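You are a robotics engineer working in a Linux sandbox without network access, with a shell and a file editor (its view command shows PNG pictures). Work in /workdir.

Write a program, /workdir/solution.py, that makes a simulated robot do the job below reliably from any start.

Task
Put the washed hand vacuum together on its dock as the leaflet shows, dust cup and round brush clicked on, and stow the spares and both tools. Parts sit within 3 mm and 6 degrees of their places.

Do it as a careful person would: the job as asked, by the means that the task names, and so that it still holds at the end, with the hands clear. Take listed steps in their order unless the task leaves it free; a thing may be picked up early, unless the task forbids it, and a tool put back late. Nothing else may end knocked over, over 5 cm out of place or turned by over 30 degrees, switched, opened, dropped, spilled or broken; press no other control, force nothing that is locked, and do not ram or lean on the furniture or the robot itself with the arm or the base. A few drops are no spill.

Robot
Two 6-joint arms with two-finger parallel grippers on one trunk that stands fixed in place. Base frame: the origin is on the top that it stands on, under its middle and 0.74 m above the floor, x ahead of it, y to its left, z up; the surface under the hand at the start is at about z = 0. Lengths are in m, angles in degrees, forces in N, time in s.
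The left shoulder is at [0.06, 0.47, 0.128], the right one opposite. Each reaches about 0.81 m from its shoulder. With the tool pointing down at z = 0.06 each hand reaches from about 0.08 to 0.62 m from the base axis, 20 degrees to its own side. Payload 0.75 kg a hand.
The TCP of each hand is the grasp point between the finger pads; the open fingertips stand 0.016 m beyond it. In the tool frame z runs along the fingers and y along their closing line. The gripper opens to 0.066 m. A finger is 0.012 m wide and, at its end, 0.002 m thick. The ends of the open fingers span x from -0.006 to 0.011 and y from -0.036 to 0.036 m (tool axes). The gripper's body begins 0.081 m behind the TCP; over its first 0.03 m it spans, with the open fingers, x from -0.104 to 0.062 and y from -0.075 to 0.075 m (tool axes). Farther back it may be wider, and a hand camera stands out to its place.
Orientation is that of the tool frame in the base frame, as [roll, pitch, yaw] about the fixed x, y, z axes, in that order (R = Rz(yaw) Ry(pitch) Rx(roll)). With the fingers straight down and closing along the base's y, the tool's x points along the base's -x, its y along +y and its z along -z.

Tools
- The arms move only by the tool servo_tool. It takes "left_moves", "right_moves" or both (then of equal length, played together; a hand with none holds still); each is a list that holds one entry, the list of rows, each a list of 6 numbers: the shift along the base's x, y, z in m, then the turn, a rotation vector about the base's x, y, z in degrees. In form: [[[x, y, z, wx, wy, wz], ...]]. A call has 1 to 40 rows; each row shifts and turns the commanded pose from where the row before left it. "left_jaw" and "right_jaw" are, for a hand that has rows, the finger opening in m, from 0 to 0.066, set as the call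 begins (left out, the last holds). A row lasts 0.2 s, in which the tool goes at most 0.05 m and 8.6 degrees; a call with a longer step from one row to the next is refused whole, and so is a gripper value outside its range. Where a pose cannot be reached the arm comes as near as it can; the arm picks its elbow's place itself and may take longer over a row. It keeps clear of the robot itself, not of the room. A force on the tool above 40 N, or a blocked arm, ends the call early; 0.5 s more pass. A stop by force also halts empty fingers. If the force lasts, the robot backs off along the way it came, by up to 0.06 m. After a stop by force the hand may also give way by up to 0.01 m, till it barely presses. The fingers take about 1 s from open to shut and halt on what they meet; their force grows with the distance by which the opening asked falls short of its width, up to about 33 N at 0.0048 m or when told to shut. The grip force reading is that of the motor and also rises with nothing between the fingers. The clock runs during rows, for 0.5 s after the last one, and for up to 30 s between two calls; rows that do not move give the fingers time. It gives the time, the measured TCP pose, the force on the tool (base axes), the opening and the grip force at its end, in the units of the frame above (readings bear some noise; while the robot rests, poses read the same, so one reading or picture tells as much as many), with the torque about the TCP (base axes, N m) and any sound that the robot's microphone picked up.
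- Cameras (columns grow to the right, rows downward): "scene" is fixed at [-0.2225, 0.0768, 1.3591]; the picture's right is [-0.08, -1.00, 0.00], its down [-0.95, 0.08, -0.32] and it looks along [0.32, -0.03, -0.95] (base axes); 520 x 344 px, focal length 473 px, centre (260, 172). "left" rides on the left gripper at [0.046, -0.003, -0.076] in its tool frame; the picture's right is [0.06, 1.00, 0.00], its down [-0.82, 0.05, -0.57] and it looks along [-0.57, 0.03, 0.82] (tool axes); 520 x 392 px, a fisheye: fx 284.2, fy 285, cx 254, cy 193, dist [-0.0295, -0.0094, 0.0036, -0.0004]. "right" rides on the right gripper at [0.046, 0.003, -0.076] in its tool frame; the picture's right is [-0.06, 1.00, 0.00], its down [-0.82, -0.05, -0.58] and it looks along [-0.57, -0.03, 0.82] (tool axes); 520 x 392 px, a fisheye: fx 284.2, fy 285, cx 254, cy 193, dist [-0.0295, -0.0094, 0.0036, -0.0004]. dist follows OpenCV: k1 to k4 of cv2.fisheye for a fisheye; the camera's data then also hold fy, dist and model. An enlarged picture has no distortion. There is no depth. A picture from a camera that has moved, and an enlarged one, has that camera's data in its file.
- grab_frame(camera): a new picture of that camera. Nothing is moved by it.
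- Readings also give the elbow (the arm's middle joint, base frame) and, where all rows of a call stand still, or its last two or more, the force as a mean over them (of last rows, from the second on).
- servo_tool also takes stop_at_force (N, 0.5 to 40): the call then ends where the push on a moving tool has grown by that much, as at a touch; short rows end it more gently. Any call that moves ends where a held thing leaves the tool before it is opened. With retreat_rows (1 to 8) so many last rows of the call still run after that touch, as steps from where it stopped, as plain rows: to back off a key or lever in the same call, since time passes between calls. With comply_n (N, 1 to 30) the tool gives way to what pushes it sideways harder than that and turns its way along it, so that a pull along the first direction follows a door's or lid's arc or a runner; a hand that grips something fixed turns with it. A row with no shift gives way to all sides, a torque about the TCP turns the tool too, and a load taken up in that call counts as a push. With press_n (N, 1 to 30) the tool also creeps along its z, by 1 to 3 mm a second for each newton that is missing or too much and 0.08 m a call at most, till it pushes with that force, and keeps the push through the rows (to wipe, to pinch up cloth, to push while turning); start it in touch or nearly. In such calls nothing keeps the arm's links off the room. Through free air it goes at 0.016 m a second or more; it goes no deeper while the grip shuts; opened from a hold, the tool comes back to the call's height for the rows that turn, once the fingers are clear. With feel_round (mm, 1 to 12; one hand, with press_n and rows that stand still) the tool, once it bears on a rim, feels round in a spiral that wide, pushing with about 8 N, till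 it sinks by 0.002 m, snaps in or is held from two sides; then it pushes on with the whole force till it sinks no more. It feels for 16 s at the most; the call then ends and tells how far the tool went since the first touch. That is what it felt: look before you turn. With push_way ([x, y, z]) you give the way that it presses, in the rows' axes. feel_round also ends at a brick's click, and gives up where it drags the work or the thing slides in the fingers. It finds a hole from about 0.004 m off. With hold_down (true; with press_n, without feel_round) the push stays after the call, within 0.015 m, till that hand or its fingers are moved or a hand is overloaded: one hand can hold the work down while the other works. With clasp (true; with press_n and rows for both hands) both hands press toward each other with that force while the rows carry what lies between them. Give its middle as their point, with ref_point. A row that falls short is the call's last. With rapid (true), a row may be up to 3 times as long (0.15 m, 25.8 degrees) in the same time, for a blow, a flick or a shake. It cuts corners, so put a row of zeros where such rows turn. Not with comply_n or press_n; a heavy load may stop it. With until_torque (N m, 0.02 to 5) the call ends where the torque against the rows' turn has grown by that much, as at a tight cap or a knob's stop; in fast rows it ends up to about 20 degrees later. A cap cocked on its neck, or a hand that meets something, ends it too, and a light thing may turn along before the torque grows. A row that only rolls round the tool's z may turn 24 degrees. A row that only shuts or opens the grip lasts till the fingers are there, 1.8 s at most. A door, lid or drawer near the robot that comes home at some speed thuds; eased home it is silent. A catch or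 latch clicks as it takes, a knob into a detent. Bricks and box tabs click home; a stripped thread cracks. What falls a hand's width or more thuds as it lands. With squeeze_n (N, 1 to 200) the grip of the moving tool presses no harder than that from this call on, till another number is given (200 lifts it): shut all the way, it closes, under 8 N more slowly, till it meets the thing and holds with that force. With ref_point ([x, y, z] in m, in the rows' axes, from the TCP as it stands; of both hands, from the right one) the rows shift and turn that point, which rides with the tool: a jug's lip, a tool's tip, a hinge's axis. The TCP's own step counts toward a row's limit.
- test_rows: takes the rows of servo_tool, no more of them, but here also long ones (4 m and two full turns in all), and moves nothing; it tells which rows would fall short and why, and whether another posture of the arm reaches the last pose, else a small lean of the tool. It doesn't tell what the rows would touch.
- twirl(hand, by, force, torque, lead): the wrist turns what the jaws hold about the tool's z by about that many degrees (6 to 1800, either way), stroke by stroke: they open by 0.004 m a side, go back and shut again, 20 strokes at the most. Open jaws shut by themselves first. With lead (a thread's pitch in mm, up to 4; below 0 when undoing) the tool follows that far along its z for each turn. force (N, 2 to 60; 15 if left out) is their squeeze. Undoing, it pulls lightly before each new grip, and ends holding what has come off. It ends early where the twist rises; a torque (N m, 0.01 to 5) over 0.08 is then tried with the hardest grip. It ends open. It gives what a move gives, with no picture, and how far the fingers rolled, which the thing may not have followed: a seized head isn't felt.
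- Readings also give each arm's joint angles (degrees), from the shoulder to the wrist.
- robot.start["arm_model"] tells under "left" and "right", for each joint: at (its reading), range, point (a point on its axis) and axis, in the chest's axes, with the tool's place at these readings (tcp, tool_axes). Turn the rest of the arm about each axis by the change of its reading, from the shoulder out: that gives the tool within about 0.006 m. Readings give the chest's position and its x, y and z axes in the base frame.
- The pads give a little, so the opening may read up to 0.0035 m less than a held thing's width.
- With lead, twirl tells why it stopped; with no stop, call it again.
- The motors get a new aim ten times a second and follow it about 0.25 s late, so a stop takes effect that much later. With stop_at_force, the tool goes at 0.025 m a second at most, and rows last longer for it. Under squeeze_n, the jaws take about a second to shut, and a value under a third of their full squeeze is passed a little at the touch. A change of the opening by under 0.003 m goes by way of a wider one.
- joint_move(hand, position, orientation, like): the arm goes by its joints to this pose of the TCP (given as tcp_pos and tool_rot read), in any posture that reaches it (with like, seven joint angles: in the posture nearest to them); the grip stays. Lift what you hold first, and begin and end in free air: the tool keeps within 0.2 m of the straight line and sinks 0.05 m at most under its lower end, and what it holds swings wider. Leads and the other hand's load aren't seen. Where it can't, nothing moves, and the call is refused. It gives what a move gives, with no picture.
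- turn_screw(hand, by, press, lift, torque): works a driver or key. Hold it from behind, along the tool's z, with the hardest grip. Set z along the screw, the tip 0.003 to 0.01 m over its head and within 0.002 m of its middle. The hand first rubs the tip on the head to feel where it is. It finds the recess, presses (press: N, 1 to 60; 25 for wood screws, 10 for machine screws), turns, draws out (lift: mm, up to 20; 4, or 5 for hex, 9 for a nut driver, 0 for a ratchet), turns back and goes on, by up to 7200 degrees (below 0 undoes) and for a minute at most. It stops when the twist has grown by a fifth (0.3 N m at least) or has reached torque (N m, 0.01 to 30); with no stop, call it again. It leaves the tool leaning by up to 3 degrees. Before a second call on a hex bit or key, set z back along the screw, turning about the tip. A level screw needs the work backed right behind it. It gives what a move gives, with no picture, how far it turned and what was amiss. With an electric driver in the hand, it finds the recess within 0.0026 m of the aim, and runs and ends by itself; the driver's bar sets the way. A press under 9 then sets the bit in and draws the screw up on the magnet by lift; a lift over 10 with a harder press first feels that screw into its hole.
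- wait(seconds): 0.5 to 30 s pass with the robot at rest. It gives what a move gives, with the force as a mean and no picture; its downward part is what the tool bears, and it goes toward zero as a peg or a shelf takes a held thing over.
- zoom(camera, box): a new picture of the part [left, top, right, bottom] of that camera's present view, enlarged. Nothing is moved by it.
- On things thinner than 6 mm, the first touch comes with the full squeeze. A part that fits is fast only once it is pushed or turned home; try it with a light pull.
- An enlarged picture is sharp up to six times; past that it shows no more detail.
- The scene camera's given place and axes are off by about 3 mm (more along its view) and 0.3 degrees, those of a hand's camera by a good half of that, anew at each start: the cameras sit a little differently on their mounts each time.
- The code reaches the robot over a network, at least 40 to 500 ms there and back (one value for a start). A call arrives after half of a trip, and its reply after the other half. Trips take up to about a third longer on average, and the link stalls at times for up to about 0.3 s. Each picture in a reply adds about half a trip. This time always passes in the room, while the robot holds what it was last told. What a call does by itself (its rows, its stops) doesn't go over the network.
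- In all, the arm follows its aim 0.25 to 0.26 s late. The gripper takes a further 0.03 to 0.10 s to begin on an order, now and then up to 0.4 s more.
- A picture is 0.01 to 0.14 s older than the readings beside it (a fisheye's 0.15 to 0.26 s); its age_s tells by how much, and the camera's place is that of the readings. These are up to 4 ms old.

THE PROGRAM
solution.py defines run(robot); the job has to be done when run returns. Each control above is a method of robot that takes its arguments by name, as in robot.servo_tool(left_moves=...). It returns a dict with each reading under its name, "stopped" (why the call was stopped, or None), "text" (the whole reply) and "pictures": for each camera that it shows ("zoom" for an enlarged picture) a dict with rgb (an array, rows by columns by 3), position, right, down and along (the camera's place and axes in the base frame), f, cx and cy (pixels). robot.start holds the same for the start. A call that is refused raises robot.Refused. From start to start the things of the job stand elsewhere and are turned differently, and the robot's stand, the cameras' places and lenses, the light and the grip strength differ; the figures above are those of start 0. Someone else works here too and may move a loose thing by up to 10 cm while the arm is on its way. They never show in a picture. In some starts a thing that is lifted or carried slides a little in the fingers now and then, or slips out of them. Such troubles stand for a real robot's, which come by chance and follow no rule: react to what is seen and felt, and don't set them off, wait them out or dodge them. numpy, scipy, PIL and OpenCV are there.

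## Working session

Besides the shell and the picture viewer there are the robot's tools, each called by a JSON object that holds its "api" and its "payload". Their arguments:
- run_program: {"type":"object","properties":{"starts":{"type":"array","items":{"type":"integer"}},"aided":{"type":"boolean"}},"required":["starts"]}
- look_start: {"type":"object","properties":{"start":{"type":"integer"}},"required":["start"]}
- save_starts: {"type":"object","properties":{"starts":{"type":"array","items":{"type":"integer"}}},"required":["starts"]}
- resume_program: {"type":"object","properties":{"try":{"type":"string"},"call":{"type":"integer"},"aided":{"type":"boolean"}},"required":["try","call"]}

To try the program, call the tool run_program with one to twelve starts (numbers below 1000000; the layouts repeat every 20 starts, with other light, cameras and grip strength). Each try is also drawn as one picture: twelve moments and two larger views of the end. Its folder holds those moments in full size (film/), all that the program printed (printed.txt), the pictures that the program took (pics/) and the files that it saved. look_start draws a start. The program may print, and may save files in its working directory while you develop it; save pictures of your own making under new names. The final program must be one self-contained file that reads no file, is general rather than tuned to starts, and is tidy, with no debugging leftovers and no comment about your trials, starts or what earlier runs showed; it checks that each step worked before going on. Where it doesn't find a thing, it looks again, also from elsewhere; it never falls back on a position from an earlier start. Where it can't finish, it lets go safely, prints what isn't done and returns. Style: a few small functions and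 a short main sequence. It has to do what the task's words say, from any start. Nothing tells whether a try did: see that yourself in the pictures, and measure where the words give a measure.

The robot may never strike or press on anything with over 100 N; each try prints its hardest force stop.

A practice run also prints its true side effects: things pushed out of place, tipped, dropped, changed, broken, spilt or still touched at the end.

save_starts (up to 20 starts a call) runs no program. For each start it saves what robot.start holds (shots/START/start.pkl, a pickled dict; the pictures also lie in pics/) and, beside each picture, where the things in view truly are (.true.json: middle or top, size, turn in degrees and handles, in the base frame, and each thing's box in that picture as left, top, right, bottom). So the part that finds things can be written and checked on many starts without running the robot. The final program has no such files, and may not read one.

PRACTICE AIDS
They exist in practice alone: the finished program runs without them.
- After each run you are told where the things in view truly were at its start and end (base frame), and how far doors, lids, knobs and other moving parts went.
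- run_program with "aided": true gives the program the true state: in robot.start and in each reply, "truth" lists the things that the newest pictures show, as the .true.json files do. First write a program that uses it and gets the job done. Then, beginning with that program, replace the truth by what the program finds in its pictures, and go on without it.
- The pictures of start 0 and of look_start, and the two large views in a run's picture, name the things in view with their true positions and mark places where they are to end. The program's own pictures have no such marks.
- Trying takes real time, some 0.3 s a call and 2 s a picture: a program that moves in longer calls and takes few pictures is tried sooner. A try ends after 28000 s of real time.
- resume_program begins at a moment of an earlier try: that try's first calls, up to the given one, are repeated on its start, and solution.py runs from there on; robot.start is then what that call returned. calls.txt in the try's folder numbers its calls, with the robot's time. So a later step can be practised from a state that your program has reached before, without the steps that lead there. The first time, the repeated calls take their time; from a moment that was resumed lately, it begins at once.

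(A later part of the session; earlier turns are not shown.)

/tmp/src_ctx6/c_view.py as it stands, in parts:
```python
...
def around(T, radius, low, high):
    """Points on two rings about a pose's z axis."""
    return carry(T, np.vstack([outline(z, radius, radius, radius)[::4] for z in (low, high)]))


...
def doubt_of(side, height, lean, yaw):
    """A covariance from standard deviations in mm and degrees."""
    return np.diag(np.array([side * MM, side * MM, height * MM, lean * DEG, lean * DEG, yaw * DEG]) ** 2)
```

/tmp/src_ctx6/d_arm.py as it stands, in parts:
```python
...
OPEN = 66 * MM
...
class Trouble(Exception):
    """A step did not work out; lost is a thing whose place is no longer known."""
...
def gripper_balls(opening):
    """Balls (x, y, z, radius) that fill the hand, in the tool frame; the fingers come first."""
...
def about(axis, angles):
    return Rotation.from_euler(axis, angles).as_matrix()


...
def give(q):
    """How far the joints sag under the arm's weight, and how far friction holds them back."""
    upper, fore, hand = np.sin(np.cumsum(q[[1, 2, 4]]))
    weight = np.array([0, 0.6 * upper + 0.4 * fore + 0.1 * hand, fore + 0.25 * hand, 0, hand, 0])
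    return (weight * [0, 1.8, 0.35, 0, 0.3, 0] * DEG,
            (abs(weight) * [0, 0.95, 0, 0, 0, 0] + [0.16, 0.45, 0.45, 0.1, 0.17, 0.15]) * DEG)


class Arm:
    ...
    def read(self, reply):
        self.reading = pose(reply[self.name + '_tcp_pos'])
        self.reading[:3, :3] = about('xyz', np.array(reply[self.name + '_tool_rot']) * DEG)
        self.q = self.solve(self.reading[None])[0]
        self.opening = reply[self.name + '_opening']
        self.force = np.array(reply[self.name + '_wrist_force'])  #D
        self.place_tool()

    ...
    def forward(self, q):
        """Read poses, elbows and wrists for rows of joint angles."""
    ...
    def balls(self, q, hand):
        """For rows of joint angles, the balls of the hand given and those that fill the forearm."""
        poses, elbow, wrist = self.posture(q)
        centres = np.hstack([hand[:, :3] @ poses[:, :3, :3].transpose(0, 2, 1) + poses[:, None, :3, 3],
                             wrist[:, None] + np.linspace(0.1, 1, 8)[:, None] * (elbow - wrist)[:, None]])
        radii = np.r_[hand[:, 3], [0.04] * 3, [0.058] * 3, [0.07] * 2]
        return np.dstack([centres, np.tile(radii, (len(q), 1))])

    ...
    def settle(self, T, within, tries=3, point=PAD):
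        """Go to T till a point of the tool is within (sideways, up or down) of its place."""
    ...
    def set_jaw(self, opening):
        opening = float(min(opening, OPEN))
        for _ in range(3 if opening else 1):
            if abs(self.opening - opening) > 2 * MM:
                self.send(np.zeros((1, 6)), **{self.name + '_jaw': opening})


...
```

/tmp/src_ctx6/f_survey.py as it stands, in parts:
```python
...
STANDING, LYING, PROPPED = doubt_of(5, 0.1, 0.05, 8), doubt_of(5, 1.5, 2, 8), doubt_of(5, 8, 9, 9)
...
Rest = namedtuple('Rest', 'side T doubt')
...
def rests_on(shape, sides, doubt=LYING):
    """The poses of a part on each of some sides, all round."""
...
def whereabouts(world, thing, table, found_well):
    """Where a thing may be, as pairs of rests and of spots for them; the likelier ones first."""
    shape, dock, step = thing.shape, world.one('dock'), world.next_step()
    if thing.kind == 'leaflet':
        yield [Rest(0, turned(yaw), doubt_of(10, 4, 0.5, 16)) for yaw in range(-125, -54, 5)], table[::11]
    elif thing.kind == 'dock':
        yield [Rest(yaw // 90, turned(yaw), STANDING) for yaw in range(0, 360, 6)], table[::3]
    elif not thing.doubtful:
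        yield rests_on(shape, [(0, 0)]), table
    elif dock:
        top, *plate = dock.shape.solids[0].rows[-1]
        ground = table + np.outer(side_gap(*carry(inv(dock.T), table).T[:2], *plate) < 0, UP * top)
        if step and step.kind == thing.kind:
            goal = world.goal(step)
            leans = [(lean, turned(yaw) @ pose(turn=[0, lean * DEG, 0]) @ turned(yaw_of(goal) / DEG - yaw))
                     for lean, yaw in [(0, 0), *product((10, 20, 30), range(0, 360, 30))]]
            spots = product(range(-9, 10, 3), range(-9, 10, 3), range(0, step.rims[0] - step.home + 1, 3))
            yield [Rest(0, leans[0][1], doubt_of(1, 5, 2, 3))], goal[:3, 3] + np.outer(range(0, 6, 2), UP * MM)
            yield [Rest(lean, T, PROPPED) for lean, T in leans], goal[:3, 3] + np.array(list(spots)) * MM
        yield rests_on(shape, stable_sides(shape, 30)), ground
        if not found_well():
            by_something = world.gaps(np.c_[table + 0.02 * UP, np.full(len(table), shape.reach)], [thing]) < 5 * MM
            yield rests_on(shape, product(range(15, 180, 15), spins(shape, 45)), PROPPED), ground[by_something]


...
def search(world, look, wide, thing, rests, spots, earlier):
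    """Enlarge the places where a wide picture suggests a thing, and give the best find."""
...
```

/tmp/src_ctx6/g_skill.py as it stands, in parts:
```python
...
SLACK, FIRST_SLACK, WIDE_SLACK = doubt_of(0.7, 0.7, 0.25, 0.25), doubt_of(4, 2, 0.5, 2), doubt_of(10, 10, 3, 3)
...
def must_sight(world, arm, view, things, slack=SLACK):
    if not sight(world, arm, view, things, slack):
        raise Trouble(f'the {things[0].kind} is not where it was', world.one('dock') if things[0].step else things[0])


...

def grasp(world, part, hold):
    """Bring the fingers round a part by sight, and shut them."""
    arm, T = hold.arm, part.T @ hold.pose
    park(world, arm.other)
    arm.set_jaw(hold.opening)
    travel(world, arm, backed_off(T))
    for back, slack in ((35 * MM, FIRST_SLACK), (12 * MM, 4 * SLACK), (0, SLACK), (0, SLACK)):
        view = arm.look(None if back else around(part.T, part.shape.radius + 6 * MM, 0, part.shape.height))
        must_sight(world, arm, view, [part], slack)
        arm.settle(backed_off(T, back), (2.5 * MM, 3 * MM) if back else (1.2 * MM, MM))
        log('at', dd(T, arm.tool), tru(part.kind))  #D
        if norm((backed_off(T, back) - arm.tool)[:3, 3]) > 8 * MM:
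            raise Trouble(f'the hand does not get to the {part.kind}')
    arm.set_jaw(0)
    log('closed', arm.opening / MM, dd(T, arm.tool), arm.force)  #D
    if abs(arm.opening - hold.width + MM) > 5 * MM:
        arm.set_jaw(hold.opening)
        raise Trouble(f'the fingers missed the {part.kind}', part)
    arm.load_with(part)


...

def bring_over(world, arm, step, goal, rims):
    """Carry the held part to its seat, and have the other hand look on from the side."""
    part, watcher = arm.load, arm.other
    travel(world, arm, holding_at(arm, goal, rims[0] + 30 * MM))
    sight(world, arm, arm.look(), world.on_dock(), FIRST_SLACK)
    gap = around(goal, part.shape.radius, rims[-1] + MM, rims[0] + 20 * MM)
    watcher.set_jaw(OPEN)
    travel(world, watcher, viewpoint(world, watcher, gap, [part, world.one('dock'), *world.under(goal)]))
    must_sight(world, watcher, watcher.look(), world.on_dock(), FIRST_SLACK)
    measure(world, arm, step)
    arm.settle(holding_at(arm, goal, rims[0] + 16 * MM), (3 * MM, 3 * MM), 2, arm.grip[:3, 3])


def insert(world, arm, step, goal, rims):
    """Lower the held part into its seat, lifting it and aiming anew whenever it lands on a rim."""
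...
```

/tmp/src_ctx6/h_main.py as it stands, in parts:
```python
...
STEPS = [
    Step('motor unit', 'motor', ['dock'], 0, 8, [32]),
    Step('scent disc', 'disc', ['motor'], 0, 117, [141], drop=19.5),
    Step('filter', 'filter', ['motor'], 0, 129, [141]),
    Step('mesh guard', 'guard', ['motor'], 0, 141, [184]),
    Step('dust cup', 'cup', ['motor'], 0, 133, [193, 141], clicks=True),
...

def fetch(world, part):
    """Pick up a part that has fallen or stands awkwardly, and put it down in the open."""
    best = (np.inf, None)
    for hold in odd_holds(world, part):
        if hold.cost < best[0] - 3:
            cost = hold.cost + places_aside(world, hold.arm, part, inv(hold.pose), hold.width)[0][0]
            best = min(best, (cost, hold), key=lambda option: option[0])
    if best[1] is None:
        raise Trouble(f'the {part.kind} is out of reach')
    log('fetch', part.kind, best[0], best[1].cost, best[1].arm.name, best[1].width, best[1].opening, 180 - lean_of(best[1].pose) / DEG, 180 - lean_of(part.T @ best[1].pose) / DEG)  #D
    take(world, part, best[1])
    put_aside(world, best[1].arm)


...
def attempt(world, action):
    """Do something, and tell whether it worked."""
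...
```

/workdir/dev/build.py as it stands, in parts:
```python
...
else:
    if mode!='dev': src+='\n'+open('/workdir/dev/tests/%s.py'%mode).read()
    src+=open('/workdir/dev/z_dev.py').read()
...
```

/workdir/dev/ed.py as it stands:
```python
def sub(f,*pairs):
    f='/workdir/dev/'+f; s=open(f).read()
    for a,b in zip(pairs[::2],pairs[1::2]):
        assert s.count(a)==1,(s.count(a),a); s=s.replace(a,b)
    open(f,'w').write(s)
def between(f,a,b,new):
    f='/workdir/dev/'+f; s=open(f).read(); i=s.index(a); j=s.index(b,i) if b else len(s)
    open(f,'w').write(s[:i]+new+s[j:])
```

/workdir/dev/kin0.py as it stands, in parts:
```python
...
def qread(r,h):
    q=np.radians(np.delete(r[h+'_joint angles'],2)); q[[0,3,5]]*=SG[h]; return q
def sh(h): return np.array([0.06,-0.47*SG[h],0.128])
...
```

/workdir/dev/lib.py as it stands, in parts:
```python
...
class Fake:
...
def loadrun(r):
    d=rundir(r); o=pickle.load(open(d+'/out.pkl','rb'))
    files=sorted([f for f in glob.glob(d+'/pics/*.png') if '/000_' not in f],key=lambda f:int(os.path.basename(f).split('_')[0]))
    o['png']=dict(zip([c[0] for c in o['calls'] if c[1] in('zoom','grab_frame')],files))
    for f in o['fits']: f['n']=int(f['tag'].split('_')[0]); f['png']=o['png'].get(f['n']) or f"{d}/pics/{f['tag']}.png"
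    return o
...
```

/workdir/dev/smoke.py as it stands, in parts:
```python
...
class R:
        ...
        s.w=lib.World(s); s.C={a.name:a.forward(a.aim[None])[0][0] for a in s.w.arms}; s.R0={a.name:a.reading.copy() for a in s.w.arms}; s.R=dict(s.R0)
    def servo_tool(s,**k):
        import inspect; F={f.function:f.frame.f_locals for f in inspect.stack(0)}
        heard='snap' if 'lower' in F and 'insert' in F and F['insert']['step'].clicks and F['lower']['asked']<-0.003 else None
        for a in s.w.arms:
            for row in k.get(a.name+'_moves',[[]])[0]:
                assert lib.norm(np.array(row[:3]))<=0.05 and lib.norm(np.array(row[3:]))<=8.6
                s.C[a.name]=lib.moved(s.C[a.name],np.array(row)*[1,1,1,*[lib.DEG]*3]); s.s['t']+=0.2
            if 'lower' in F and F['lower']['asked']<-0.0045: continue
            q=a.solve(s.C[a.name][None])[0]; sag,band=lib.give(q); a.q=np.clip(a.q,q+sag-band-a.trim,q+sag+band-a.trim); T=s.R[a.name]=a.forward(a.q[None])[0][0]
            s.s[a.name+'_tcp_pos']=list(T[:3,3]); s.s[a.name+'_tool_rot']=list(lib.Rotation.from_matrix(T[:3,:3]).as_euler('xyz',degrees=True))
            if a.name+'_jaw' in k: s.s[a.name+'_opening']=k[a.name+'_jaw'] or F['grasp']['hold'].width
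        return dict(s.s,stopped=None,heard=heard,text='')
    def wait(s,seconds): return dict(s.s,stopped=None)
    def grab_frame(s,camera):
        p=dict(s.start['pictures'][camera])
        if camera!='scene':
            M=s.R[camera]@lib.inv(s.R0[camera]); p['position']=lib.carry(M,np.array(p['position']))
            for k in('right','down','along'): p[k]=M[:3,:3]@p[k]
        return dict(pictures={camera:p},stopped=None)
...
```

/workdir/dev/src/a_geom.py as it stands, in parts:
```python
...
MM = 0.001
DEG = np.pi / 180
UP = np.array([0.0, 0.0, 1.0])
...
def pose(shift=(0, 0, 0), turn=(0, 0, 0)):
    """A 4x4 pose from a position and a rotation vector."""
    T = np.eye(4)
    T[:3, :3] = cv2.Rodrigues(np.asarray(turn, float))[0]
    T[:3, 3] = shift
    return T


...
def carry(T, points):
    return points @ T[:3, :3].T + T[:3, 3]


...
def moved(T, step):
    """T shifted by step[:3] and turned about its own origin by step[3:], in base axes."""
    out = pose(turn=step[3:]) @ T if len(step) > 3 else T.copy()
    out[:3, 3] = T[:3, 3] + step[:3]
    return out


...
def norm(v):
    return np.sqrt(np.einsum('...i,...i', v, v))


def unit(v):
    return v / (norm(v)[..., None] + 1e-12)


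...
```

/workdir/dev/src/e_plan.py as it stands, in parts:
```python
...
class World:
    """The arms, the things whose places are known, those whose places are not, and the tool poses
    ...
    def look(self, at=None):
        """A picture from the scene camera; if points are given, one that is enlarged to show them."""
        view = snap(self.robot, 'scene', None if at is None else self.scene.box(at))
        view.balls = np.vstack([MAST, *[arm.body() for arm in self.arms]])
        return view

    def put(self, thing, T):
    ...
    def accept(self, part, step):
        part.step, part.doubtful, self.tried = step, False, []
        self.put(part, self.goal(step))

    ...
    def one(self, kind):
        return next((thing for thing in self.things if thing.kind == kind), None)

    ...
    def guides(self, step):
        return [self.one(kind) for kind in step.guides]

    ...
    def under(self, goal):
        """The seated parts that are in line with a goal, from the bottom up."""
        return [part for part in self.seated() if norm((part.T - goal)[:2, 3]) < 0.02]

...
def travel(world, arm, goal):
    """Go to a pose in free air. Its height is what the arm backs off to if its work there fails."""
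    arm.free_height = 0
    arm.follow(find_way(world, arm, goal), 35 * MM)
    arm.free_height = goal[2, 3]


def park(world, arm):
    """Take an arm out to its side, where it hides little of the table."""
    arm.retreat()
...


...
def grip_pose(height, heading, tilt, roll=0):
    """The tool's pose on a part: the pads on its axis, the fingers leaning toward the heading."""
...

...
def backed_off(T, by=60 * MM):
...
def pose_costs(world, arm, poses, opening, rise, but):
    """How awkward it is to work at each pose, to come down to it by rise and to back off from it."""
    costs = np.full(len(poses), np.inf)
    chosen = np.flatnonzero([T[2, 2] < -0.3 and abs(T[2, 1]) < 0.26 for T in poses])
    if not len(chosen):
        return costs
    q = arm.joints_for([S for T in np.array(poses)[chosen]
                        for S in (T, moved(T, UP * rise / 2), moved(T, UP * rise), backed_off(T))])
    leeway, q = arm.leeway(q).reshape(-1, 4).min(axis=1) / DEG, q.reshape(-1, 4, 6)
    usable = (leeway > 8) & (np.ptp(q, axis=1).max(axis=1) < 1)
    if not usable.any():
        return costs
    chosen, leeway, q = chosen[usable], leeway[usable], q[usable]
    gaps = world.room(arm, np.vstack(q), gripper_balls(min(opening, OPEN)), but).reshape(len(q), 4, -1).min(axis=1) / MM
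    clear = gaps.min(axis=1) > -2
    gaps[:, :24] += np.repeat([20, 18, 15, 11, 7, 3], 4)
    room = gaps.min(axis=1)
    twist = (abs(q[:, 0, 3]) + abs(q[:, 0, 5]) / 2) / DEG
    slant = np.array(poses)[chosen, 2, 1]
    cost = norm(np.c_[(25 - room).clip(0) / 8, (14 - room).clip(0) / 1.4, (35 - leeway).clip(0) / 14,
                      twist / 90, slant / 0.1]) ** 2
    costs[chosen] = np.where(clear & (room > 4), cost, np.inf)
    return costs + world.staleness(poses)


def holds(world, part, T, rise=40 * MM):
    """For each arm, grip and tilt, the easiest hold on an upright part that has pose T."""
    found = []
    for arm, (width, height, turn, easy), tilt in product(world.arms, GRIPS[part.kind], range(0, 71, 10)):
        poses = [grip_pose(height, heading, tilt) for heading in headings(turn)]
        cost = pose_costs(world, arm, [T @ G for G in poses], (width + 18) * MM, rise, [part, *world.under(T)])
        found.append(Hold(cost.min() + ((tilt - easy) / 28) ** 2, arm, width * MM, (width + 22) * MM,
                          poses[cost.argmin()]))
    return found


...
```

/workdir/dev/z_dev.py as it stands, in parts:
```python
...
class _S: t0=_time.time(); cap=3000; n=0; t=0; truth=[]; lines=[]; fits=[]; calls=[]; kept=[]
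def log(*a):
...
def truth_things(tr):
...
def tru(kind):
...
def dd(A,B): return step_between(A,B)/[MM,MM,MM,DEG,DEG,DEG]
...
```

```bash
cd /workdir/dev; export OPENBLAS_NUM_THREADS=1; cat tests/keepout.py; cat > /tmp/ko.py <<'E'
from lib import *
import re
np.set_printoptions(precision=0,suppress=True,linewidth=200)
w=World(Fake(14))
rows=[]
for d in sorted(glob.glob('/workdir/runs/0*')):
    if int(d.split('/')[-1][:3])<18 or not os.path.exists(d+'/out.pkl'): continue
    o=pickle.load(open(d+'/out.pkl','rb'))
    for n,name,kw,r in o['calls']:
        if name!='servo_tool': continue
        a=w.arms['right_moves' in kw]; j=np.delete(r[a.name+'_joint angles'],2)
        m=re.search(r'out of reach.*',r['text']); last=len(kw[a.name+'_moves'][0])
        a.read(r); p=a.reading[:3,3]-a.shoulder*[1,1,0]
        if m or norm(p[:2])<0.165:
            rows.append((d.split('/')[-1],n,a.name,j,norm(p[:2])/MM,p[2]/MM,m and m.group(0)[46:160],last))
pickle.dump(rows,open('/tmp/ko.pkl','wb'))
prev=None
for r in rows:
    if r[0].startswith('020'): continue
    if prev is not None and abs(prev-r[3]).max()<4 and not r[6]: continue
    prev=r[3]; print(r[0][1:3]+':'+r[0][9:],r[1],r[2][0],r[3],'r%d z%d'%r[4:6],r[6] and (r[6].replace("the arm would meet the robot's",''),r[7]) or '')
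E
python3 - < /tmp/ko.py | cut -c1-170 | grep -v "^21:54 [56]" | tail -50
```

```text
def run(robot):
    world = World(robot); park_both(world)
    rng = np.random.default_rng(int(abs(robot.start['left_tcp_pos'][0]*1e4+robot.start['right_tcp_pos'][1]*1e4)))
    n = 0
    while n < 450:
        arm = world.arms[rng.integers(2)]
        a = rng.uniform(-np.pi, np.pi)
        if rng.random() < 0.6: p = arm.shoulder * [1, 1, 0] + rng.uniform(0.1, 0.36) * np.array([np.cos(a), np.sin(a), 0])
        else: p = rng.uniform(0.06, 0.24) * np.array([np.cos(a), np.sin(a), 0])
        if p[0] < -0.05 or abs(p[1]) > 0.55: continue
        p[2] = rng.choice([0.02, 0.04, 0.07, 0.11, 0.16, 0.25])
        T = pose(p) @ grip_pose(0, rng.uniform(0, 360), rng.uniform(0, 72))
        q = arm.joints_for([T])
        if arm.leeway(q)[0] < 8 * DEG or world.room(arm, q, gripper_balls(OPEN)).min() < 0: continue
        n += 1
        P = arm.forward(np.linspace(arm.q, q[0], 9))[0]
        rows = [(step_between(A, B) / [1, 1, 1, DEG, DEG, DEG]).tolist() for A, B in zip(P, P[1:])]
        try:
            r = robot.test_rows(**{arm.name + '_moves': [rows]})
            keep(arm.name, q[0], r['text'])
            if n < 5: print(r['text'][:300])
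        except robot.Refused as e: keep(arm.name, q[0], 'REFUSED ' + str(e))
19:110 549 l [-21.  18.  41.  -0. 126.  -5.] r390 z348 (': row 1 (row 1: joint 5 at its end (1 is at the shoulder); short by 0.039 m and 2.0 degrees)', 19)
19:110 551 l [-21.  18.  41.  -0. 126.  -5.] r390 z348 (': row 1 (row 1: joint 5 at its end (1 is at the shoulder); short by 0.044 m and 7.0 degrees)', 17)
19:110 564 l [-21.  18.  41.  -0. 126.  -5.] r390 z349 (': row 1 (row 1: joint 5 at its end (1 is at the shoulder); short by 0.04 m and 2.0 degrees)', 11)
19:110 565 l [-21.  18.  41.  -0. 126.  -5.] r390 z349 (': row 1 (row 1: joint 5 at its end (1 is at the shoulder); short by 0.038 m and 2.0 degrees)', 19)
19:110 567 l [-21.  18.  41.  -0. 126.  -5.] r390 z349 (': row 1 (row 1: joint 5 at its end (1 is at the shoulder); short by 0.045 m and 6.0 degrees)', 17)
19:110 587 l [-21.  18.  41.  -0. 125.  -4.] r390 z350 (': row 1 (row 1: joint 5 at its end (1 is at the shoulder); short by 0.041 m and 2.0 degrees)', 11)
19:110 588 l [-21.  18.  41.  -0. 126.  -4.] r389 z351 (': row 1 (row 1: joint 5 at its end (1 is at the shoulder); short by 0.04 m and 2.0 degrees)', 19)
19:110 590 l [-22.  18.  41.  -0. 126.  -4.] r389 z352 (': row 1 (row 1: joint 5 at its end (1 is at the shoulder); short by 0.044 m and 7.0 degrees)', 17)
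19:110 610 l [-22.  18.  40.  -0. 126.  -5.] r390 z352 (': row 1 (row 1: joint 5 at its end (1 is at the shoulder); short by 0.041 m and 2.0 degrees)', 11)
19:110 619 l [-22.  18.  40.  -0. 126.  -5.] r390 z352 (': row 1 (row 1: joint 5 at its end (1 is at the shoulder); short by 0.04 m and 2.0 degrees)', 11)
19:110 621 l [-22.  18.  40.  -0. 126.  -4.] r390 z352 (': row 1 (row 1: joint 5 at its end (1 is at the shoulder); short by 0.04 m and 2.0 degrees)', 11)
19:110 628 l [-22.  18.  40.  -0. 126.  -4.] r390 z352 (': row 1 (row 1: joint 5 at its end (1 is at the shoulder); short by 0.039 m and 2.0 degrees)', 11)
19:110 661 l [-22.  18.  40.  -0. 126.  -4.] r391 z354 (': row 1 (row 1: joint 5 at its end (1 is at the shoulder); short by 0.043 m and 2.0 degrees)', 16)
19:110 663 l [-22.  18.  40.  -0. 126.  -5.] r390 z354 (': row 1 (row 1: joint 5 at its end (1 is at the shoulder); short by 0.043 m and 6.0 degrees)', 28)
19:110 664 l [-22.  18.  40.  -0. 126.  -5.] r390 z354 (': row 1 (row 1: joint 5 at its end (1 is at the shoulder); short by 0.051 m and 6.0 degrees)', 28)
19:110 665 l [-22.  18.  40.  -0. 126.  -5.] r390 z354 (': row 1 (row 1: joint 5 at its end (1 is at the shoulder); short by 0.049 m and 6.0 degrees)', 28)
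19:110 667 l [-22.  18.  40.  -1. 126.  -5.] r390 z354 (': row 1 (row 1: joint 5 at its end (1 is at the shoulder); short by 0.041 m and 5.0 degrees)', 31)
19:110 668 l [-22.  18.  40.  -1. 126.  -4.] r390 z354 (': row 1 (row 1: joint 5 at its end (1 is at the shoulder); short by 0.045 m and 5.0 degrees)', 31)
19:110 669 l [-22.  18.  40.  -1. 126.  -4.] r390 z354 (': row 1 (row 1: joint 5 at its end (1 is at the shoulder); short by 0.042 m and 5.0 degrees)', 31)
19:110 671 l [-23.  18.  40.  -1. 126.  -4.] r390 z354 (': row 1 (row 1: joint 5 at its end (1 is at the shoulder); short by 0.045 m and 5.0 degrees)', 31)
19:110 672 l [-23.  18.  40.  -1. 126.  -4.] r390 z355 (': row 1 (row 1: joint 5 at its end (1 is at the shoulder); short by 0.045 m and 5.0 degrees)', 32)
19:110 673 l [-23.  18.  40.  -1. 126.  -4.] r390 z355 (': row 1 (row 1: joint 5 at its end (1 is at the shoulder); short by 0.047 m and 5.0 degrees)', 32)
19:110 675 l [-23.  18.  40.  -1. 126.  -4.] r390 z355 (': row 1 (row 1: joint 5 at its end (1 is at the shoulder); short by 0.045 m and 6.0 degrees)', 32)
19:110 676 l [-23.  18.  40.  -1. 126.  -4.] r390 z355 (': row 1 (row 1: joint 5 at its end (1 is at the shoulder); short by 0.046 m and 6.0 degrees)', 32)
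19:110 677 l [-23.  18.  40.  -1. 126.  -4.] r390 z356 (': row 1 (row 1: joint 5 at its end (1 is at the shoulder); short by 0.047 m and 6.0 degrees)', 32)
19:110 680 l [-23.  18.  40.  -1. 126.  -4.] r390 z356 (': row 1 (row 1: joint 5 at its end (1 is at the shoulder); short by 0.043 m and 5.0 degrees)', 15)
19:110 693 l [-23.  18.  40.  -1. 126.  -4.] r391 z357 (': row 1 (row 1: joint 5 at its end (1 is at the shoulder); short by 0.046 m and 3.0 degrees)', 11)
19:110 695 l [-23.  18.  40.  -1. 126.  -4.] r391 z357 (': row 1 (row 1: joint 5 at its end (1 is at the shoulder); short by 0.042 m and 3.0 degrees)', 16)
19:110 700 l [-23.  18.  40.  -1. 126.  -4.] r391 z357 (': row 1 (row 1: joint 5 at its end (1 is at the shoulder); short by 0.047 m and 4.0 degrees)', 22)
19:110 702 l [-24.  18.  39.  -1. 126.  -4.] r391 z358 (': row 1 (row 1: joint 5 at its end (1 is at the shoulder); short by 0.041 m and 8.0 degrees)', 18)
19:110 715 l [-24.  18.  39.  -1. 126.  -4.] r392 z358 (': row 1 (row 1: joint 5 at its end (1 is at the shoulder); short by 0.041 m and 3.0 degrees)', 11)
19:110 717 l [-24.  18.  39.  -1. 126.  -4.] r391 z359 (': row 1 (row 1: joint 5 at its end (1 is at the shoulder); short by 0.043 m and 2.0 degrees)', 19)
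19:110 719 l [-24.  18.  39.  -1. 126.  -4.] r391 z359 (': row 1 (row 1: joint 5 at its end (1 is at the shoulder); short by 0.042 m and 6.0 degrees)', 17)
19:110 739 l [-24.  18.  38.  -1. 126.  -4.] r392 z361 (': row 1 (row 1: joint 5 at its end (1 is at the shoulder); short by 0.047 m and 2.0 degrees)', 22)
19:110 741 l [-24.  18.  38.  -1. 126.  -4.] r392 z361 (': row 1 (row 1: joint 5 at its end (1 is at the shoulder); short by 0.044 m and 7.0 degrees)', 31)
19:110 752 l [-25.  18.  38.  -1. 126.  -3.] r392 z363 (': row 1 (row 1: joint 5 at its end (1 is at the shoulder); short by 0.037 m and 8.0 degrees)', 31)
19:110 763 l [-25.  18.  38.  -1. 126.  -3.] r394 z362 (': row 1 (row 1: joint 5 at its end (1 is at the shoulder); short by 0.046 m and 8.0 degrees)', 24)
19:110 774 l [-25.  19.  37.  -1. 126.  -2.] r395 z362 (': row 1 (row 1: joint 5 at its end (1 is at the shoulder); short by 0.048 m and 7.0 degrees)', 16)
19:110 787 l [-26.  19.  36.  -1. 126.  -2.] r397 z362 (': row 1 (row 1: joint 5 at its end (1 is at the shoulder); short by 0.039 m and 3.0 degrees)', 13)
19:110 807 l [-26.  19.  36.  -1. 126.  -2.] r399 z360 (': row 1 (row 1: joint 5 at its end (1 is at the shoulder); short by 0.037 m and 3.0 degrees)', 13)
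19:110 828 l [-26.  19.  37.  -1. 125.  -2.] r398 z361 (': row 1 (row 1: joint 5 at its end (1 is at the shoulder); short by 0.039 m and 3.0 degrees)', 13)
19:110 838 l [-26.  19.  37.  -1. 125.  -2.] r398 z362 (': row 1 (row 1: joint 5 at its end (1 is at the shoulder); short by 0.036 m and 3.0 degrees)', 13)
19:110 841 l [-26.  19.  36.  -1. 126.  -2.] r397 z364 (': row 1 (row 1: joint 5 at its end (1 is at the shoulder); short by 0.041 m and 2.0 degrees)', 29)
19:110 843 l [-26.  19.  36.  -1. 126.  -2.] r397 z364 (': row 1 (row 1: joint 5 at its end (1 is at the shoulder); short by 0.043 m and 7.0 degrees)', 23)
19:110 857 l [-27.  19.  36.  -1. 126.  -2.] r398 z365 (': row 1 (row 1: joint 5 at its end (1 is at the shoulder); short by 0.04 m and 3.0 degrees)', 13)
19:110 859 l [-27.  19.  36.  -1. 126.  -2.] r398 z365 (': row 1 (row 1: joint 5 at its end (1 is at the shoulder); short by 0.039 m and 3.0 degrees)', 28)
19:110 861 l [-27.  19.  36.  -1. 126.  -2.] r398 z365 (': row 1 (row 1: joint 5 at its end (1 is at the shoulder); short by 0.042 m and 7.0 degrees)', 22)
21:54 491 l [ 30. -24. 139.  -4.  84. 166.] r139 z111 
21:54 493 l [ 29. -22. 142.  -4.  80. 166.] r133 z91 (': row 2 (row 2:  body; short by 0.003 m and 0.0 degrees)', 5)
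21:54 494 l [ 30. -23. 140.  -4.  84. 166.] r135 z107 
```

```bash
cd /workdir/dev; export OPENBLAS_NUM_THREADS=1; cat > /tmp/ko.py <<'E'
from lib import *
import re
np.set_printoptions(precision=0,suppress=True,linewidth=200)
w=World(Fake(54)); hand=gripper_balls(OPEN)
def feats(a,q):
    B=a.balls(q[None],hand)[0][:len(hand)]
    f=lambda c:(norm(B[:,:3]-c)-B[:,3])
    up=about('ZY', q[:2] - [0, 11.3 * DEG])[:, 2] * np.linspace(0.08, 0.3, 12)[:, None]+a.shoulder
    g=[f(a.shoulder*[1,1,0]+UP*0.04)-0.11,f(a.shoulder),np.min([f(c) for c in up],0)]
    return np.array([x.min() for x in g])/MM,[int(x.argmin()) for x in g]
o=pickle.load(open('/workdir/runs/021_start54/out.pkl','rb'))
prev=0
for n,name,kw,r in o['calls']:
    if name=='servo_tool' and 'out of reach' in r['text']:
        a=w.arms[0]; a.read(r)
        if abs(prev-a.q).max()>3*DEG: print(n,a.q/DEG,*feats(a,a.q))
        prev=a.q
F=[]
for d in sorted(glob.glob('/workdir/runs/020*')):
    for _,name,q,text in pickle.load(open(d+'/out.pkl','rb'))['kept']:
        a=w.arms[name=='right']; bad='row 8' in text or re.search(r'rows? [^(]*8 ',text) is not None
        f,i=feats(a,q); T=a.forward(q[None])[0][0]
        if norm((T[:3,3]-a.shoulder)[:2])<0.3 and f[0]>0: F.append((bad,f,i,q/DEG,text[:90]))
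print(len(F))
for b in F:
    if b[0]: print('BAD',*b[1:])
for k in (1,2):
    for b in sorted([b for b in F if not b[0]],key=lambda b:b[1][k])[:6]: print('ok',*b[1:4],b[4][:40])
E
python3 - < /tmp/ko.py | cut -c1-190 | tail -50
```

```text
493 [ -29.  -11.  131.    4.   80. -166.] [ 15. 120. 106.] [1, 25, 58]
519 [ -7. -10. 133. -10.  77. 161.] [  3. 105. 105.] [0, 24, 57]
531 [ -29.  -11.  131.    4.   80. -166.] [ 15. 120. 106.] [1, 25, 58]
545 [ -6. -11. 133. -10.  78. 161.] [  4. 105. 106.] [0, 24, 57]
559 [ -29.  -10.  131.    4.   79. -166.] [ 13. 119. 104.] [1, 25, 58]
573 [ -7. -10. 133. -10.  77. 161.] [  3. 106. 106.] [0, 24, 57]
587 [ -29.  -10.  131.    4.   79. -166.] [ 13. 119. 103.] [1, 25, 58]
601 [ -6.  -9. 134. -10.  76. 161.] [  2. 105. 104.] [0, 24, 57]
613 [ -29.  -11.  131.    4.   81. -166.] [ 15. 120. 106.] [1, 25, 58]
641 [ -7. -10. 133. -10.  76. 162.] [  3. 105. 104.] [0, 24, 57]
653 [ -29.  -11.  130.    3.   82. -166.] [ 17. 121. 108.] [1, 13, 58]
667 [ -7.  -9. 134. -10.  76. 162.] [  2. 105. 103.] [0, 24, 57]
807
BAD [  8.  93. 134.] [21, 39, 39] [ -65.   -7.  139.   21.   60. -130.] left hand would fall short: row 8 (row 8: the arm would meet the robot's body; short by 0.
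BAD [  4.  91. 141.] [47, 39, 39] [  87.   -6.  142.   19.   49. -116.] right hand would fall short: row 8 (row 8: the arm would meet the robot's body; short by 0
BAD [ 9. 82. 93.] [4, 57, 57] [-129.  -25.  141.   -1.   65.  147.] left hand would fall short: row 8 (row 8: the arm would meet the robot's body; short by 0.
BAD [31. 67. 56.] [52, 26, 40] [124. -41. 145. -44. 105. 123.] left hand would fall short: row 8 (row 8: the arm would meet the robot's body; short by 0.
BAD [30. 59. 67.] [19, 27, 47] [ 137.  -34.  140.   35.  107. -133.] left hand would fall short: row 8 (row 8: the arm would meet the robot's body; short by 0.
BAD [28. 56. 62.] [14, 26, 22] [-94. -36. 141. -33. 109. 134.] left hand would fall short: row 8 (row 8: the arm would meet the robot's body; short by 0.
BAD [ 4. 47. 81.] [6, 52, 40] [-78. -57. 147. -23.  82.  70.] left hand would fall short: row 8 (row 8: the arm would meet the robot's body; short by 0.
BAD [  6.  93. 121.] [14, 32, 32] [-89.  -4. 136. -29.  77. 145.] left hand would fall short: row 8 (row 8: the arm would meet the robot's body; short by 0.
BAD [  6. 100. 150.] [27, 47, 47] [-30.  -9. 142.   1.  46. -58.] left hand would fall short: row 8 (row 8: the arm would meet the robot's body; short by 0.
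BAD [ 28. 154. 156.] [16, 24, 57] [159.  33. 123. -32.  84. 166.] right hand would fall short: row 8 (row 8: the arm would meet the robot's body; short by 0
BAD [26. 60. 41.] [52, 26, 26] [-163.  -46.  145.  -37.  115.  129.] right hand would fall short: row 8 (row 8: the arm would meet the robot's body; short by 0
BAD [  6.  89. 119.] [40, 32, 32] [-73.   4. 140. -47.  76. 148.] left hand would fall short: row 8 (row 8: the arm would meet the robot's body; short by 0.
BAD [  3. 120. 125.] [4, 24, 57] [157.   9. 130. -19.  76. 161.] right hand would fall short: row 8 (row 8: the arm would meet the robot's body; short by 0
BAD [  1. 101. 121.] [13, 25, 58] [ -36.   -4.  137.   16.   66. -149.] right hand would fall short: row 8 (row 8: the arm would meet the robot's body; short by 0
BAD [ 7. 48. 33.] [52, 40, 40] [124. -28. 152. -47. 110. 140.] right hand would fall short: row 8 (row 8: the arm would meet the robot's body; short by 0
ok [  5.  38. 101.] [52, 52, 52] [-24. -62. 149.  23.  74. -53.] every row is in reach
ok [  9.  56. 101.] [2, 52, 52] [-110.  -52.  144.   -7.   74.   27.] every row is in reach
ok [ 1. 59. 96.] [2, 26, 40] [-63. -41. 140. -13.  76.  72.] every row is in reach
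ok [ 2. 59. 96.] [24, 57, 57] [-92. -13. 145.  -1.  49. 152.] every row is in reach
ok [ 26.  68. 123.] [52, 52, 52] [ 77. -48. 144.  -6.  62.  17.] every row is in reach
ok [ 11.  69. 128.] [52, 52, 52] [-85. -34. 146.   1.  57.  -4.] every row is in reach
ok [33. 82. 74.] [52, 52, 40] [ 74. -45. 147. -51.  96. 111.] every row is in reach
ok [27. 71. 78.] [27, 23, 25] [  19.   -9.  136.   35.  108. -150.] every row is in reach
ok [39. 74. 80.] [26, 26, 40] [ 53. -32. 139. -40. 100. 124.] every row is in reach
ok [23. 74. 83.] [7, 7, 17] [ -53.    1.  131.   28.  112. -158.] every row is in reach
ok [29. 75. 84.] [2, 18, 26] [123. -49. 136. -27.  97.  98.] every row is in reach
ok [32. 80. 88.] [27, 27, 39] [ -50.   -9.  136.   39.  106. -146.] every row is in reach
```

```bash
cd /workdir/dev; export OPENBLAS_NUM_THREADS=1; python3 - <<'E'
import sys; sys.path.insert(0,'.')
from ed import *
sub('src/e_plan.py',"""    slant = np.array(poses)[chosen, 2, 1]
""","""    fold = (q[:, 0, 2] + abs(q[:, 0, 5]) / 8) / DEG
    slant = np.array(poses)[chosen, 2, 1]
""","twist / 90, slant / 0.1]","twist / 90, (fold - 142).clip(0) / 3, slant / 0.1]",
"range(0, 71, 10)):","range(-30, 71, 10)):")
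E
cat > tests/resume.inc <<'E'
def resumed(robot, start):
    import pickle
    robot.start = pickle.load(open('/workdir/shots/%d/start.pkl' % start, 'rb'))
    for k, p in robot.start['pictures'].items(): p['tag'] = '000_' + k
    world = World(robot)
    reply = robot.wait(seconds=0.5)
    for arm in world.arms:
        arm.read(reply); arm.aim, arm.adrift = arm.q - give(arm.q)[0] + arm.trim, True
    world.look()
    for t in truth_things(_S.truth):
        world.put(next(x for x in world.lost if x.kind == t.kind), t.T)
    return world
E
cat > tests/rel.py <<'E'
def run(robot):
    Z = [0] * 6
    def go(rows, **k):
        r = robot.servo_tool(right_moves=[rows], **k); print(r['right_tcp_pos'], r['right_opening'], r['right_finger_force'], r['stopped']); return r
    go([Z] * 3, right_jaw=0.036)
    go([[0, 0, 0.01, 0, 0, 0]] * 3)
    robot.grab_frame(camera='right'); print(tru('disc'))
    import os; print(os.path.exists('/workdir/shots/55/start.pkl'))
E
sed -i "s#    if mode!='dev': src+=#    if mode!='dev': src+='\\\\n'+open('/workdir/dev/tests/resume.inc').read()+#" build.py; cat build.py | sed -n 7p; python3 build.py dev; timeout 300 python3 smoke.py 54 55| tail -4 | cut -c1-250;  python3 build.py rel; sed -n 108,119p ../runs/021_start55/calls.txt | cut -c1-250
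```

```text
    if mode!='dev': src+='\n'+open('/workdir/dev/tests/resume.inc').read()+'\n'+open('/workdir/dev/tests/%s.py'%mode).read()
1856 lines
54 mot:0 dis:0 fil:0 gua:0 cup:2 bru:0 bat:inf >7 [279 t235 way 7 8 0.00 0.36 DETOUR] bat:2 fil:3 cre:3 uph:0
The hand vacuum is together on its dock, and the spares and tools are stowed.
calls 501 sim 416 real 29 cpu 43
55 mot:0 dis:1 fil:0 gua:1 cup:3 bru:1 bat:24 >4 bat:2 fil:0 cre:inf >7 [396 t324 way 11 9 0.00 0.35 DETOUR] cre:2 uph:2
1878 lines
108 119.2 s servo_tool
109 120.1 s servo_tool
110 120.2 s grab_frame
111 120.5 s zoom
112 122.0 s servo_tool
113 122.9 s servo_tool
114 124.3 s servo_tool
115 126.0 s servo_tool
116 126.1 s zoom
117 126.2 s zoom
118 130.8 s servo_tool
119 135.4 s servo_tool
```

```bash
cd /workdir/dev; export OPENBLAS_NUM_THREADS=1; python3 - <<'E'
import sys; sys.path.insert(0,'.')
from ed import *
between('src/g_skill.py','def grasp(world, part, hold):',"    arm.set_jaw(0)\n",'''def approach(world, arm, T, opening, part):
    """Bring the tool to a pose at a part, by the sight of that part."""
    park(world, arm.other)
    arm.set_jaw(opening)
    travel(world, arm, backed_off(T))
    for back, slack in ((35 * MM, FIRST_SLACK), (12 * MM, 4 * SLACK), (0, SLACK), (0, SLACK)):
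        view = arm.look(None if back else around(part.T, part.shape.radius + 6 * MM, 0, part.shape.height))
        must_sight(world, arm, view, [part], slack)
        arm.settle(backed_off(T, back), (2.5 * MM, 3 * MM) if back else (1.2 * MM, MM))
        log('at', dd(T, arm.tool), tru(part.kind))  #D
        if norm((backed_off(T, back) - arm.tool)[:3, 3]) > 8 * MM:
            raise Trouble(f'the hand does not get to the {part.kind}')


def grasp(world, part, hold):
    arm, T = hold.arm, part.T @ hold.pose
    approach(world, arm, T, hold.opening, part)
''')
sub('src/g_skill.py','def bring_over(world, arm, step, goal, rims):','''def flatten(world, part, step):
    """Sweep the shut fingertips over a disc that has tipped in its well, so that it lies flat."""
    goal, low_side = world.goal(step), unit(part.T[:3, 2] * np.sign(part.T[2, 2]) * [1, 1, 0])
    top = (carry(part.T, part.shape.edges[:, :3])[:, 2].max() - goal[2, 3]) / MM
    start = pose(goal[:3, 3] + 8 * MM * low_side, UP * np.arctan2(low_side[1], low_side[0]))
    poses = [start @ grip_pose(max(top, 20) + 1, heading, tilt) for heading in (90, 270) for tilt in (-15, 0, 15)]
    costs = {arm: pose_costs(world, arm, poses, 0, 30 * MM, [part, *world.under(goal)]) for arm in world.arms}
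    arm = min(costs, key=lambda arm: costs[arm].min())
    T = poses[costs[arm].argmin()]
    log('flatten', arm.name, costs[arm], top, low_side)  #D
    approach(world, arm, T, MM, world.guides(step)[0])
    for along, up in ((16, 0), (8, 15), (8, 60)):
        arm.go(moved(T, (up * UP - along * low_side) * MM), 3 * MM, free=False)
        log(' swept', dd(T, arm.tool), arm.force, arm.look() and tru(part.kind))  #D


def bring_over(world, arm, step, goal, rims):''')
sub('src/f_survey.py',"""            yield [Rest(lean, T, PROPPED)""","""            if step.drop:
                yield rests_on(shape, product(range(30, 91, 15), [0]), doubt_of(1, 1, 9, 9)), goal[None, :3, 3]
            yield [Rest(lean, T, PROPPED)""")
sub('src/h_main.py',"""    else:
        fetch(world, part)


def advance""","""    elif step.drop and norm(part.middle - world.goal(step)[:3, 3]) < 20 * MM:
        flatten(world, part, step)
    else:
        fetch(world, part)


def advance""")
E
cat > tests/flat.py <<'E'
def run(robot):
    world = resumed(robot, 55)
    world.accept(world.one('motor'), STEPS[0])
    disc = world.one('disc') or next(t for t in world.lost if t.kind == 'disc')
    world.put(disc, world.goal(STEPS[1])); disc.doubtful = True
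    for _ in range(4):
        if attempt(world, survey) and attempt(world, clear_hands): attempt(world, advance)
        if disc.step: break
    print(disc.step, tru('disc'))
E
python3 build.py flat
```

```text
1903 lines
```

{"api": "resume_program", "payload": {"try": "021_start55", "call": 117, "aided": true}}

```text
start 55: the program ran to its end; ended at 336 s after 175 calls; force stops 0; side effects: none; picture: runs/023_start55/film.png
truly, at the start (base frame, m): charging dock middle [0.375, -0.017, 0.026], turned -93.0 degrees; motor unit middle [0.212, 0.258, 0.067], turned 112.0 degrees; scent disc middle [0.243, -0.027, 0.006], turned 152.0 degrees; pleated filter middle [0.522, 0.27, 0.028], turned -27.0 degrees; mesh guard middle [0.306, 0.208, 0.026], turned -53.0 degrees; spare battery middle [0.53, -0.353, 0.031], turned 21.0 degrees; pleated filter middle [0.158, -0.058, 0.028], turned -116.0 degrees; crevice tool middle [0.493, 0.035, 0.058], turned 78.0 degrees; upholstery tool middle [0.482, -0.088, 0.03], turned 39.0 degrees; dust cup middle [0.388, 0.322, 0.053], turned -73.0 degrees; round dusting brush middle [0.49, -0.255, 0.028], turned 60.0 degrees; leaflet middle [0.633, -0.01, 0.133], turned -90.0 degrees
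truly, at the end (base frame, m): charging dock middle [0.375, -0.017, 0.026], turned -93.0 degrees; motor unit middle [0.375, -0.017, 0.075], turned 110.0 degrees; scent disc middle [0.375, -0.017, 0.123], turned 149.0 degrees; pleated filter middle [0.522, 0.27, 0.028], turned -27.0 degrees; mesh guard middle [0.306, 0.208, 0.026], turned -53.0 degrees; spare battery middle [0.53, -0.353, 0.031], turned 21.0 degrees; pleated filter middle [0.158, -0.058, 0.028], turned -116.0 degrees; crevice tool middle [0.493, 0.035, 0.058], turned 78.0 degrees; upholstery tool middle [0.482, -0.088, 0.03], turned 39.0 degrees; dust cup middle [0.388, 0.322, 0.053], turned -73.0 degrees; round dusting brush middle [0.49, -0.255, 0.028], turned 60.0 degrees; leaflet middle [0.633, -0.01, 0.133], turned -90.0 degrees
None disc xyz [375, -17, 123] yaw 149.0 tilt 0 foot 117
calls 175 sim 336 real 277 cpu 35
```

```bash
cd /workdir/dev; ./lg 23:55 0 9999 "." "follow| way |check|appraise|sight|place|viewpoint" | head -50
```

```text
19 watch 0.25 22 [1.48 4.3 1.6 -0.4 0.0 -0.0] ray [0.5 0.0 -0.8]
19 END [2.05 -0.72 1.5 -0.4 0.0 -0.2] False disc xyz [376, -18, 130] yaw 134.0 tilt 58 foot 114
27 FIND disc 024_right [0.23, 1.05, 0.67, 0.0] [375.08 -11.85 129.5] 58.2 145.2 disc xyz [376, -18, 130] yaw 134.0 tilt 58 foot 114
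27 flatten right [3.69 inf inf inf inf 0.05] 25.5 [-0.9 0.4 0.]
31 at [-2.17 -5.42 33.4 -0.1 0.1 -0.0] motor xyz [375, -18, 75] yaw 108.0 tilt 0 foot 8
33 at [-1.18 -2.04 10.4 0.0 0.0 0.1] motor xyz [375, -18, 75] yaw 108.0 tilt 0 foot 8
37 at [0.76 0.18 0.0 0.1 -0.0 0.1] motor xyz [375, -18, 75] yaw 108.0 tilt 0 foot 8
38 at [0.58 0.3 0.15 0.1 -0.1 0.1] motor xyz [375, -18, 75] yaw 108.0 tilt 0 foot 8
40 swept [14.13 -3.41 1.3 0.2 0.1 0.1] [-8. -7.4 0.4] disc xyz [385, -21, 131] yaw 142.0 tilt 46 foot 116
42 swept [7.65 -1.42 18.7 0.5 -0.3 -0.0] [2.2 3.4 -1.9] disc xyz [375, -17, 123] yaw 148.0 tilt 0 foot 117
44 swept [7.79 -3.11 59.8 0.1 -0.2 -0.3] [-7.1 -9.3 -4.6] disc xyz [375, -17, 123] yaw 148.0 tilt 0 foot 117
60 watch 0.40 36 [-2.41 -2.4 -2.1 0.3 0. 0.8] ray [0.2 0.5 -0.8]
60 END [2.99 -4.42 7.0 39.6 -55.7 -104.4] False disc xyz [375, -17, 123] yaw 148.0 tilt 0 foot 117
66 FIND disc 065_right [0.0, 0.0, 0.87, 0.0] [374.25 -13.16 125.3] 10.2 -94.0 disc xyz [375, -17, 123] yaw 148.0 tilt 0 foot 117
66 flatten right [3.64 inf inf inf inf 3.84] 16.0 [0.1 0.9 0.]
70 at [-6.62 -0.13 34.9 0.1 0.1 0.1] motor xyz [375, -17, 75] yaw 109.0 tilt 0 foot 8
72 at [-1.01 -1.41 10.1 -0.4 0.2 0.1] motor xyz [375, -17, 75] yaw 109.0 tilt 0 foot 8
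76 at [0.46 -0.15 1.0 0.0 -0.1 0.0] motor xyz [374, -15, 75] yaw 108.0 tilt 2 foot 8
78 at [0.31 -0.35 0.7 -0.2 -0.2 -0.2] motor xyz [374, -14, 75] yaw 108.0 tilt 3 foot 8
80 swept [-4.15 -14.53 1.3 -0.1 0.4 0.2] [6.8 12.3 3.4] disc xyz [374, -20, 123] yaw 150.0 tilt 1 foot 117
82 swept [-2.7 -7.2 13.96 -0.17 0.3 0.3] [-6.1 -11.2 -5.1] disc xyz [375, -17, 123] yaw 150.0 tilt 0 foot 117
84 swept [-2.26 -7.99 58.7 -0.3 0.6 -0.1] [-8. -12.3 -5.6] disc xyz [375, -17, 123] yaw 150.0 tilt 0 foot 117
100 watch 0.48 39 [0.29 -0.8 1.5 -0.7 -0.0 -0.0] ray [0.2 0.2 -0.9]
100 END [-0.12 -3.17 3.6 -10.8 1.7 -1.3] False disc xyz [375, -17, 123] yaw 150.0 tilt 0 foot 117
108 FIND disc 105_right [0.74, 0.82, 0.77, 0.0, 0.0] [374.21 -11.72 127.8] 27.0 -94.5 disc xyz [375, -17, 123] yaw 150.0 tilt 0 foot 117
108 flatten right [inf inf 2.65 2.61 inf inf] 21.1 [-0.3 -0.9 0.]
113 at [-4.45 2.38 35.1 0.0 -0.0 0.0] motor xyz [374, -17, 75] yaw 111.0 tilt 0 foot 8
116 at [-1.24 0.33 14.2 0.3 -0.0 0.0] motor xyz [374, -17, 75] yaw 111.0 tilt 0 foot 8
120 at [0.86 -0.86 4.1 0.3 -0.3 -0.0] motor xyz [374, -17, 75] yaw 111.0 tilt 0 foot 8
124 at [0.99 -0.68 2.6 0.1 -0.4 -0.0] motor xyz [374, -18, 75] yaw 110.0 tilt 1 foot 8
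126 swept [4.68 14.42 0.5 -0.2 0.2 -0.2] [-5.1 -10.5 0.9] disc xyz [377, -9, 124] yaw 149.0 tilt 4 foot 117
128 swept [2.59 7.89 11.1 -0.3 0.6 -0.2] [6.9 14.3 2.6] disc xyz [375, -18, 123] yaw 148.0 tilt 0 foot 117
130 swept [2.72 10.12 52.0 -0.8 0.8 -0.1] [3.2 5.8 3.7] disc xyz [375, -18, 123] yaw 148.0 tilt 0 foot 117
146 watch 0.50 29 [-1.27 -1.1 -0.7 -0.1 -0.4 -0.4] ray [0.3 0.4 -0.8]
146 END [-0.54 1.63 4.4 25.5 -9.1 -3.6] False disc xyz [375, -18, 123] yaw 148.0 tilt 0 foot 117
154 FIND disc 151_right [0.61, 0.75, 0.72, 0.0, 0.0] [373.42 -12.15 128.6] 26.3 -89.7 disc xyz [375, -18, 123] yaw 148.0 tilt 0 foot 117
154 flatten right [inf inf 0.78 1.03 inf inf] 21.7 [-0.0 -1. 0.]
160 at [-4.67 -1.26 34.6 -0.7 0.1 -0.1] motor xyz [375, -18, 75] yaw 110.0 tilt 0 foot 8
163 at [-3.21 -1.04 11.6 -0.3 0.2 0.] motor xyz [375, -18, 75] yaw 110.0 tilt 0 foot 8
167 at [0.3 0.15 0.1 -0.01 -0.2 -0.1] motor xyz [375, -18, 75] yaw 109.0 tilt 0 foot 8
169 at [-0.38 -0.86 0.2 -0.2 -0.1 0.2] motor xyz [374, -19, 75] yaw 109.0 tilt 2 foot 7
171 swept [2.01 14.51 -0.2 -0.0 0.0 0.0] [-5.5 -11.4 -1.] disc xyz [377, -10, 124] yaw 146.0 tilt 3 foot 117
173 swept [1.04 6.91 13.1 -0.2 -0.0 -0.0] [5.2 8.8 0.3] disc xyz [375, -17, 123] yaw 149.0 tilt 0 foot 117
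175 swept [2.46 10.7 56.92 -0.2 0.0 0.3] [2.3 4.4 3.3] disc xyz [375, -17, 123] yaw 149.0 tilt 0 foot 117
```

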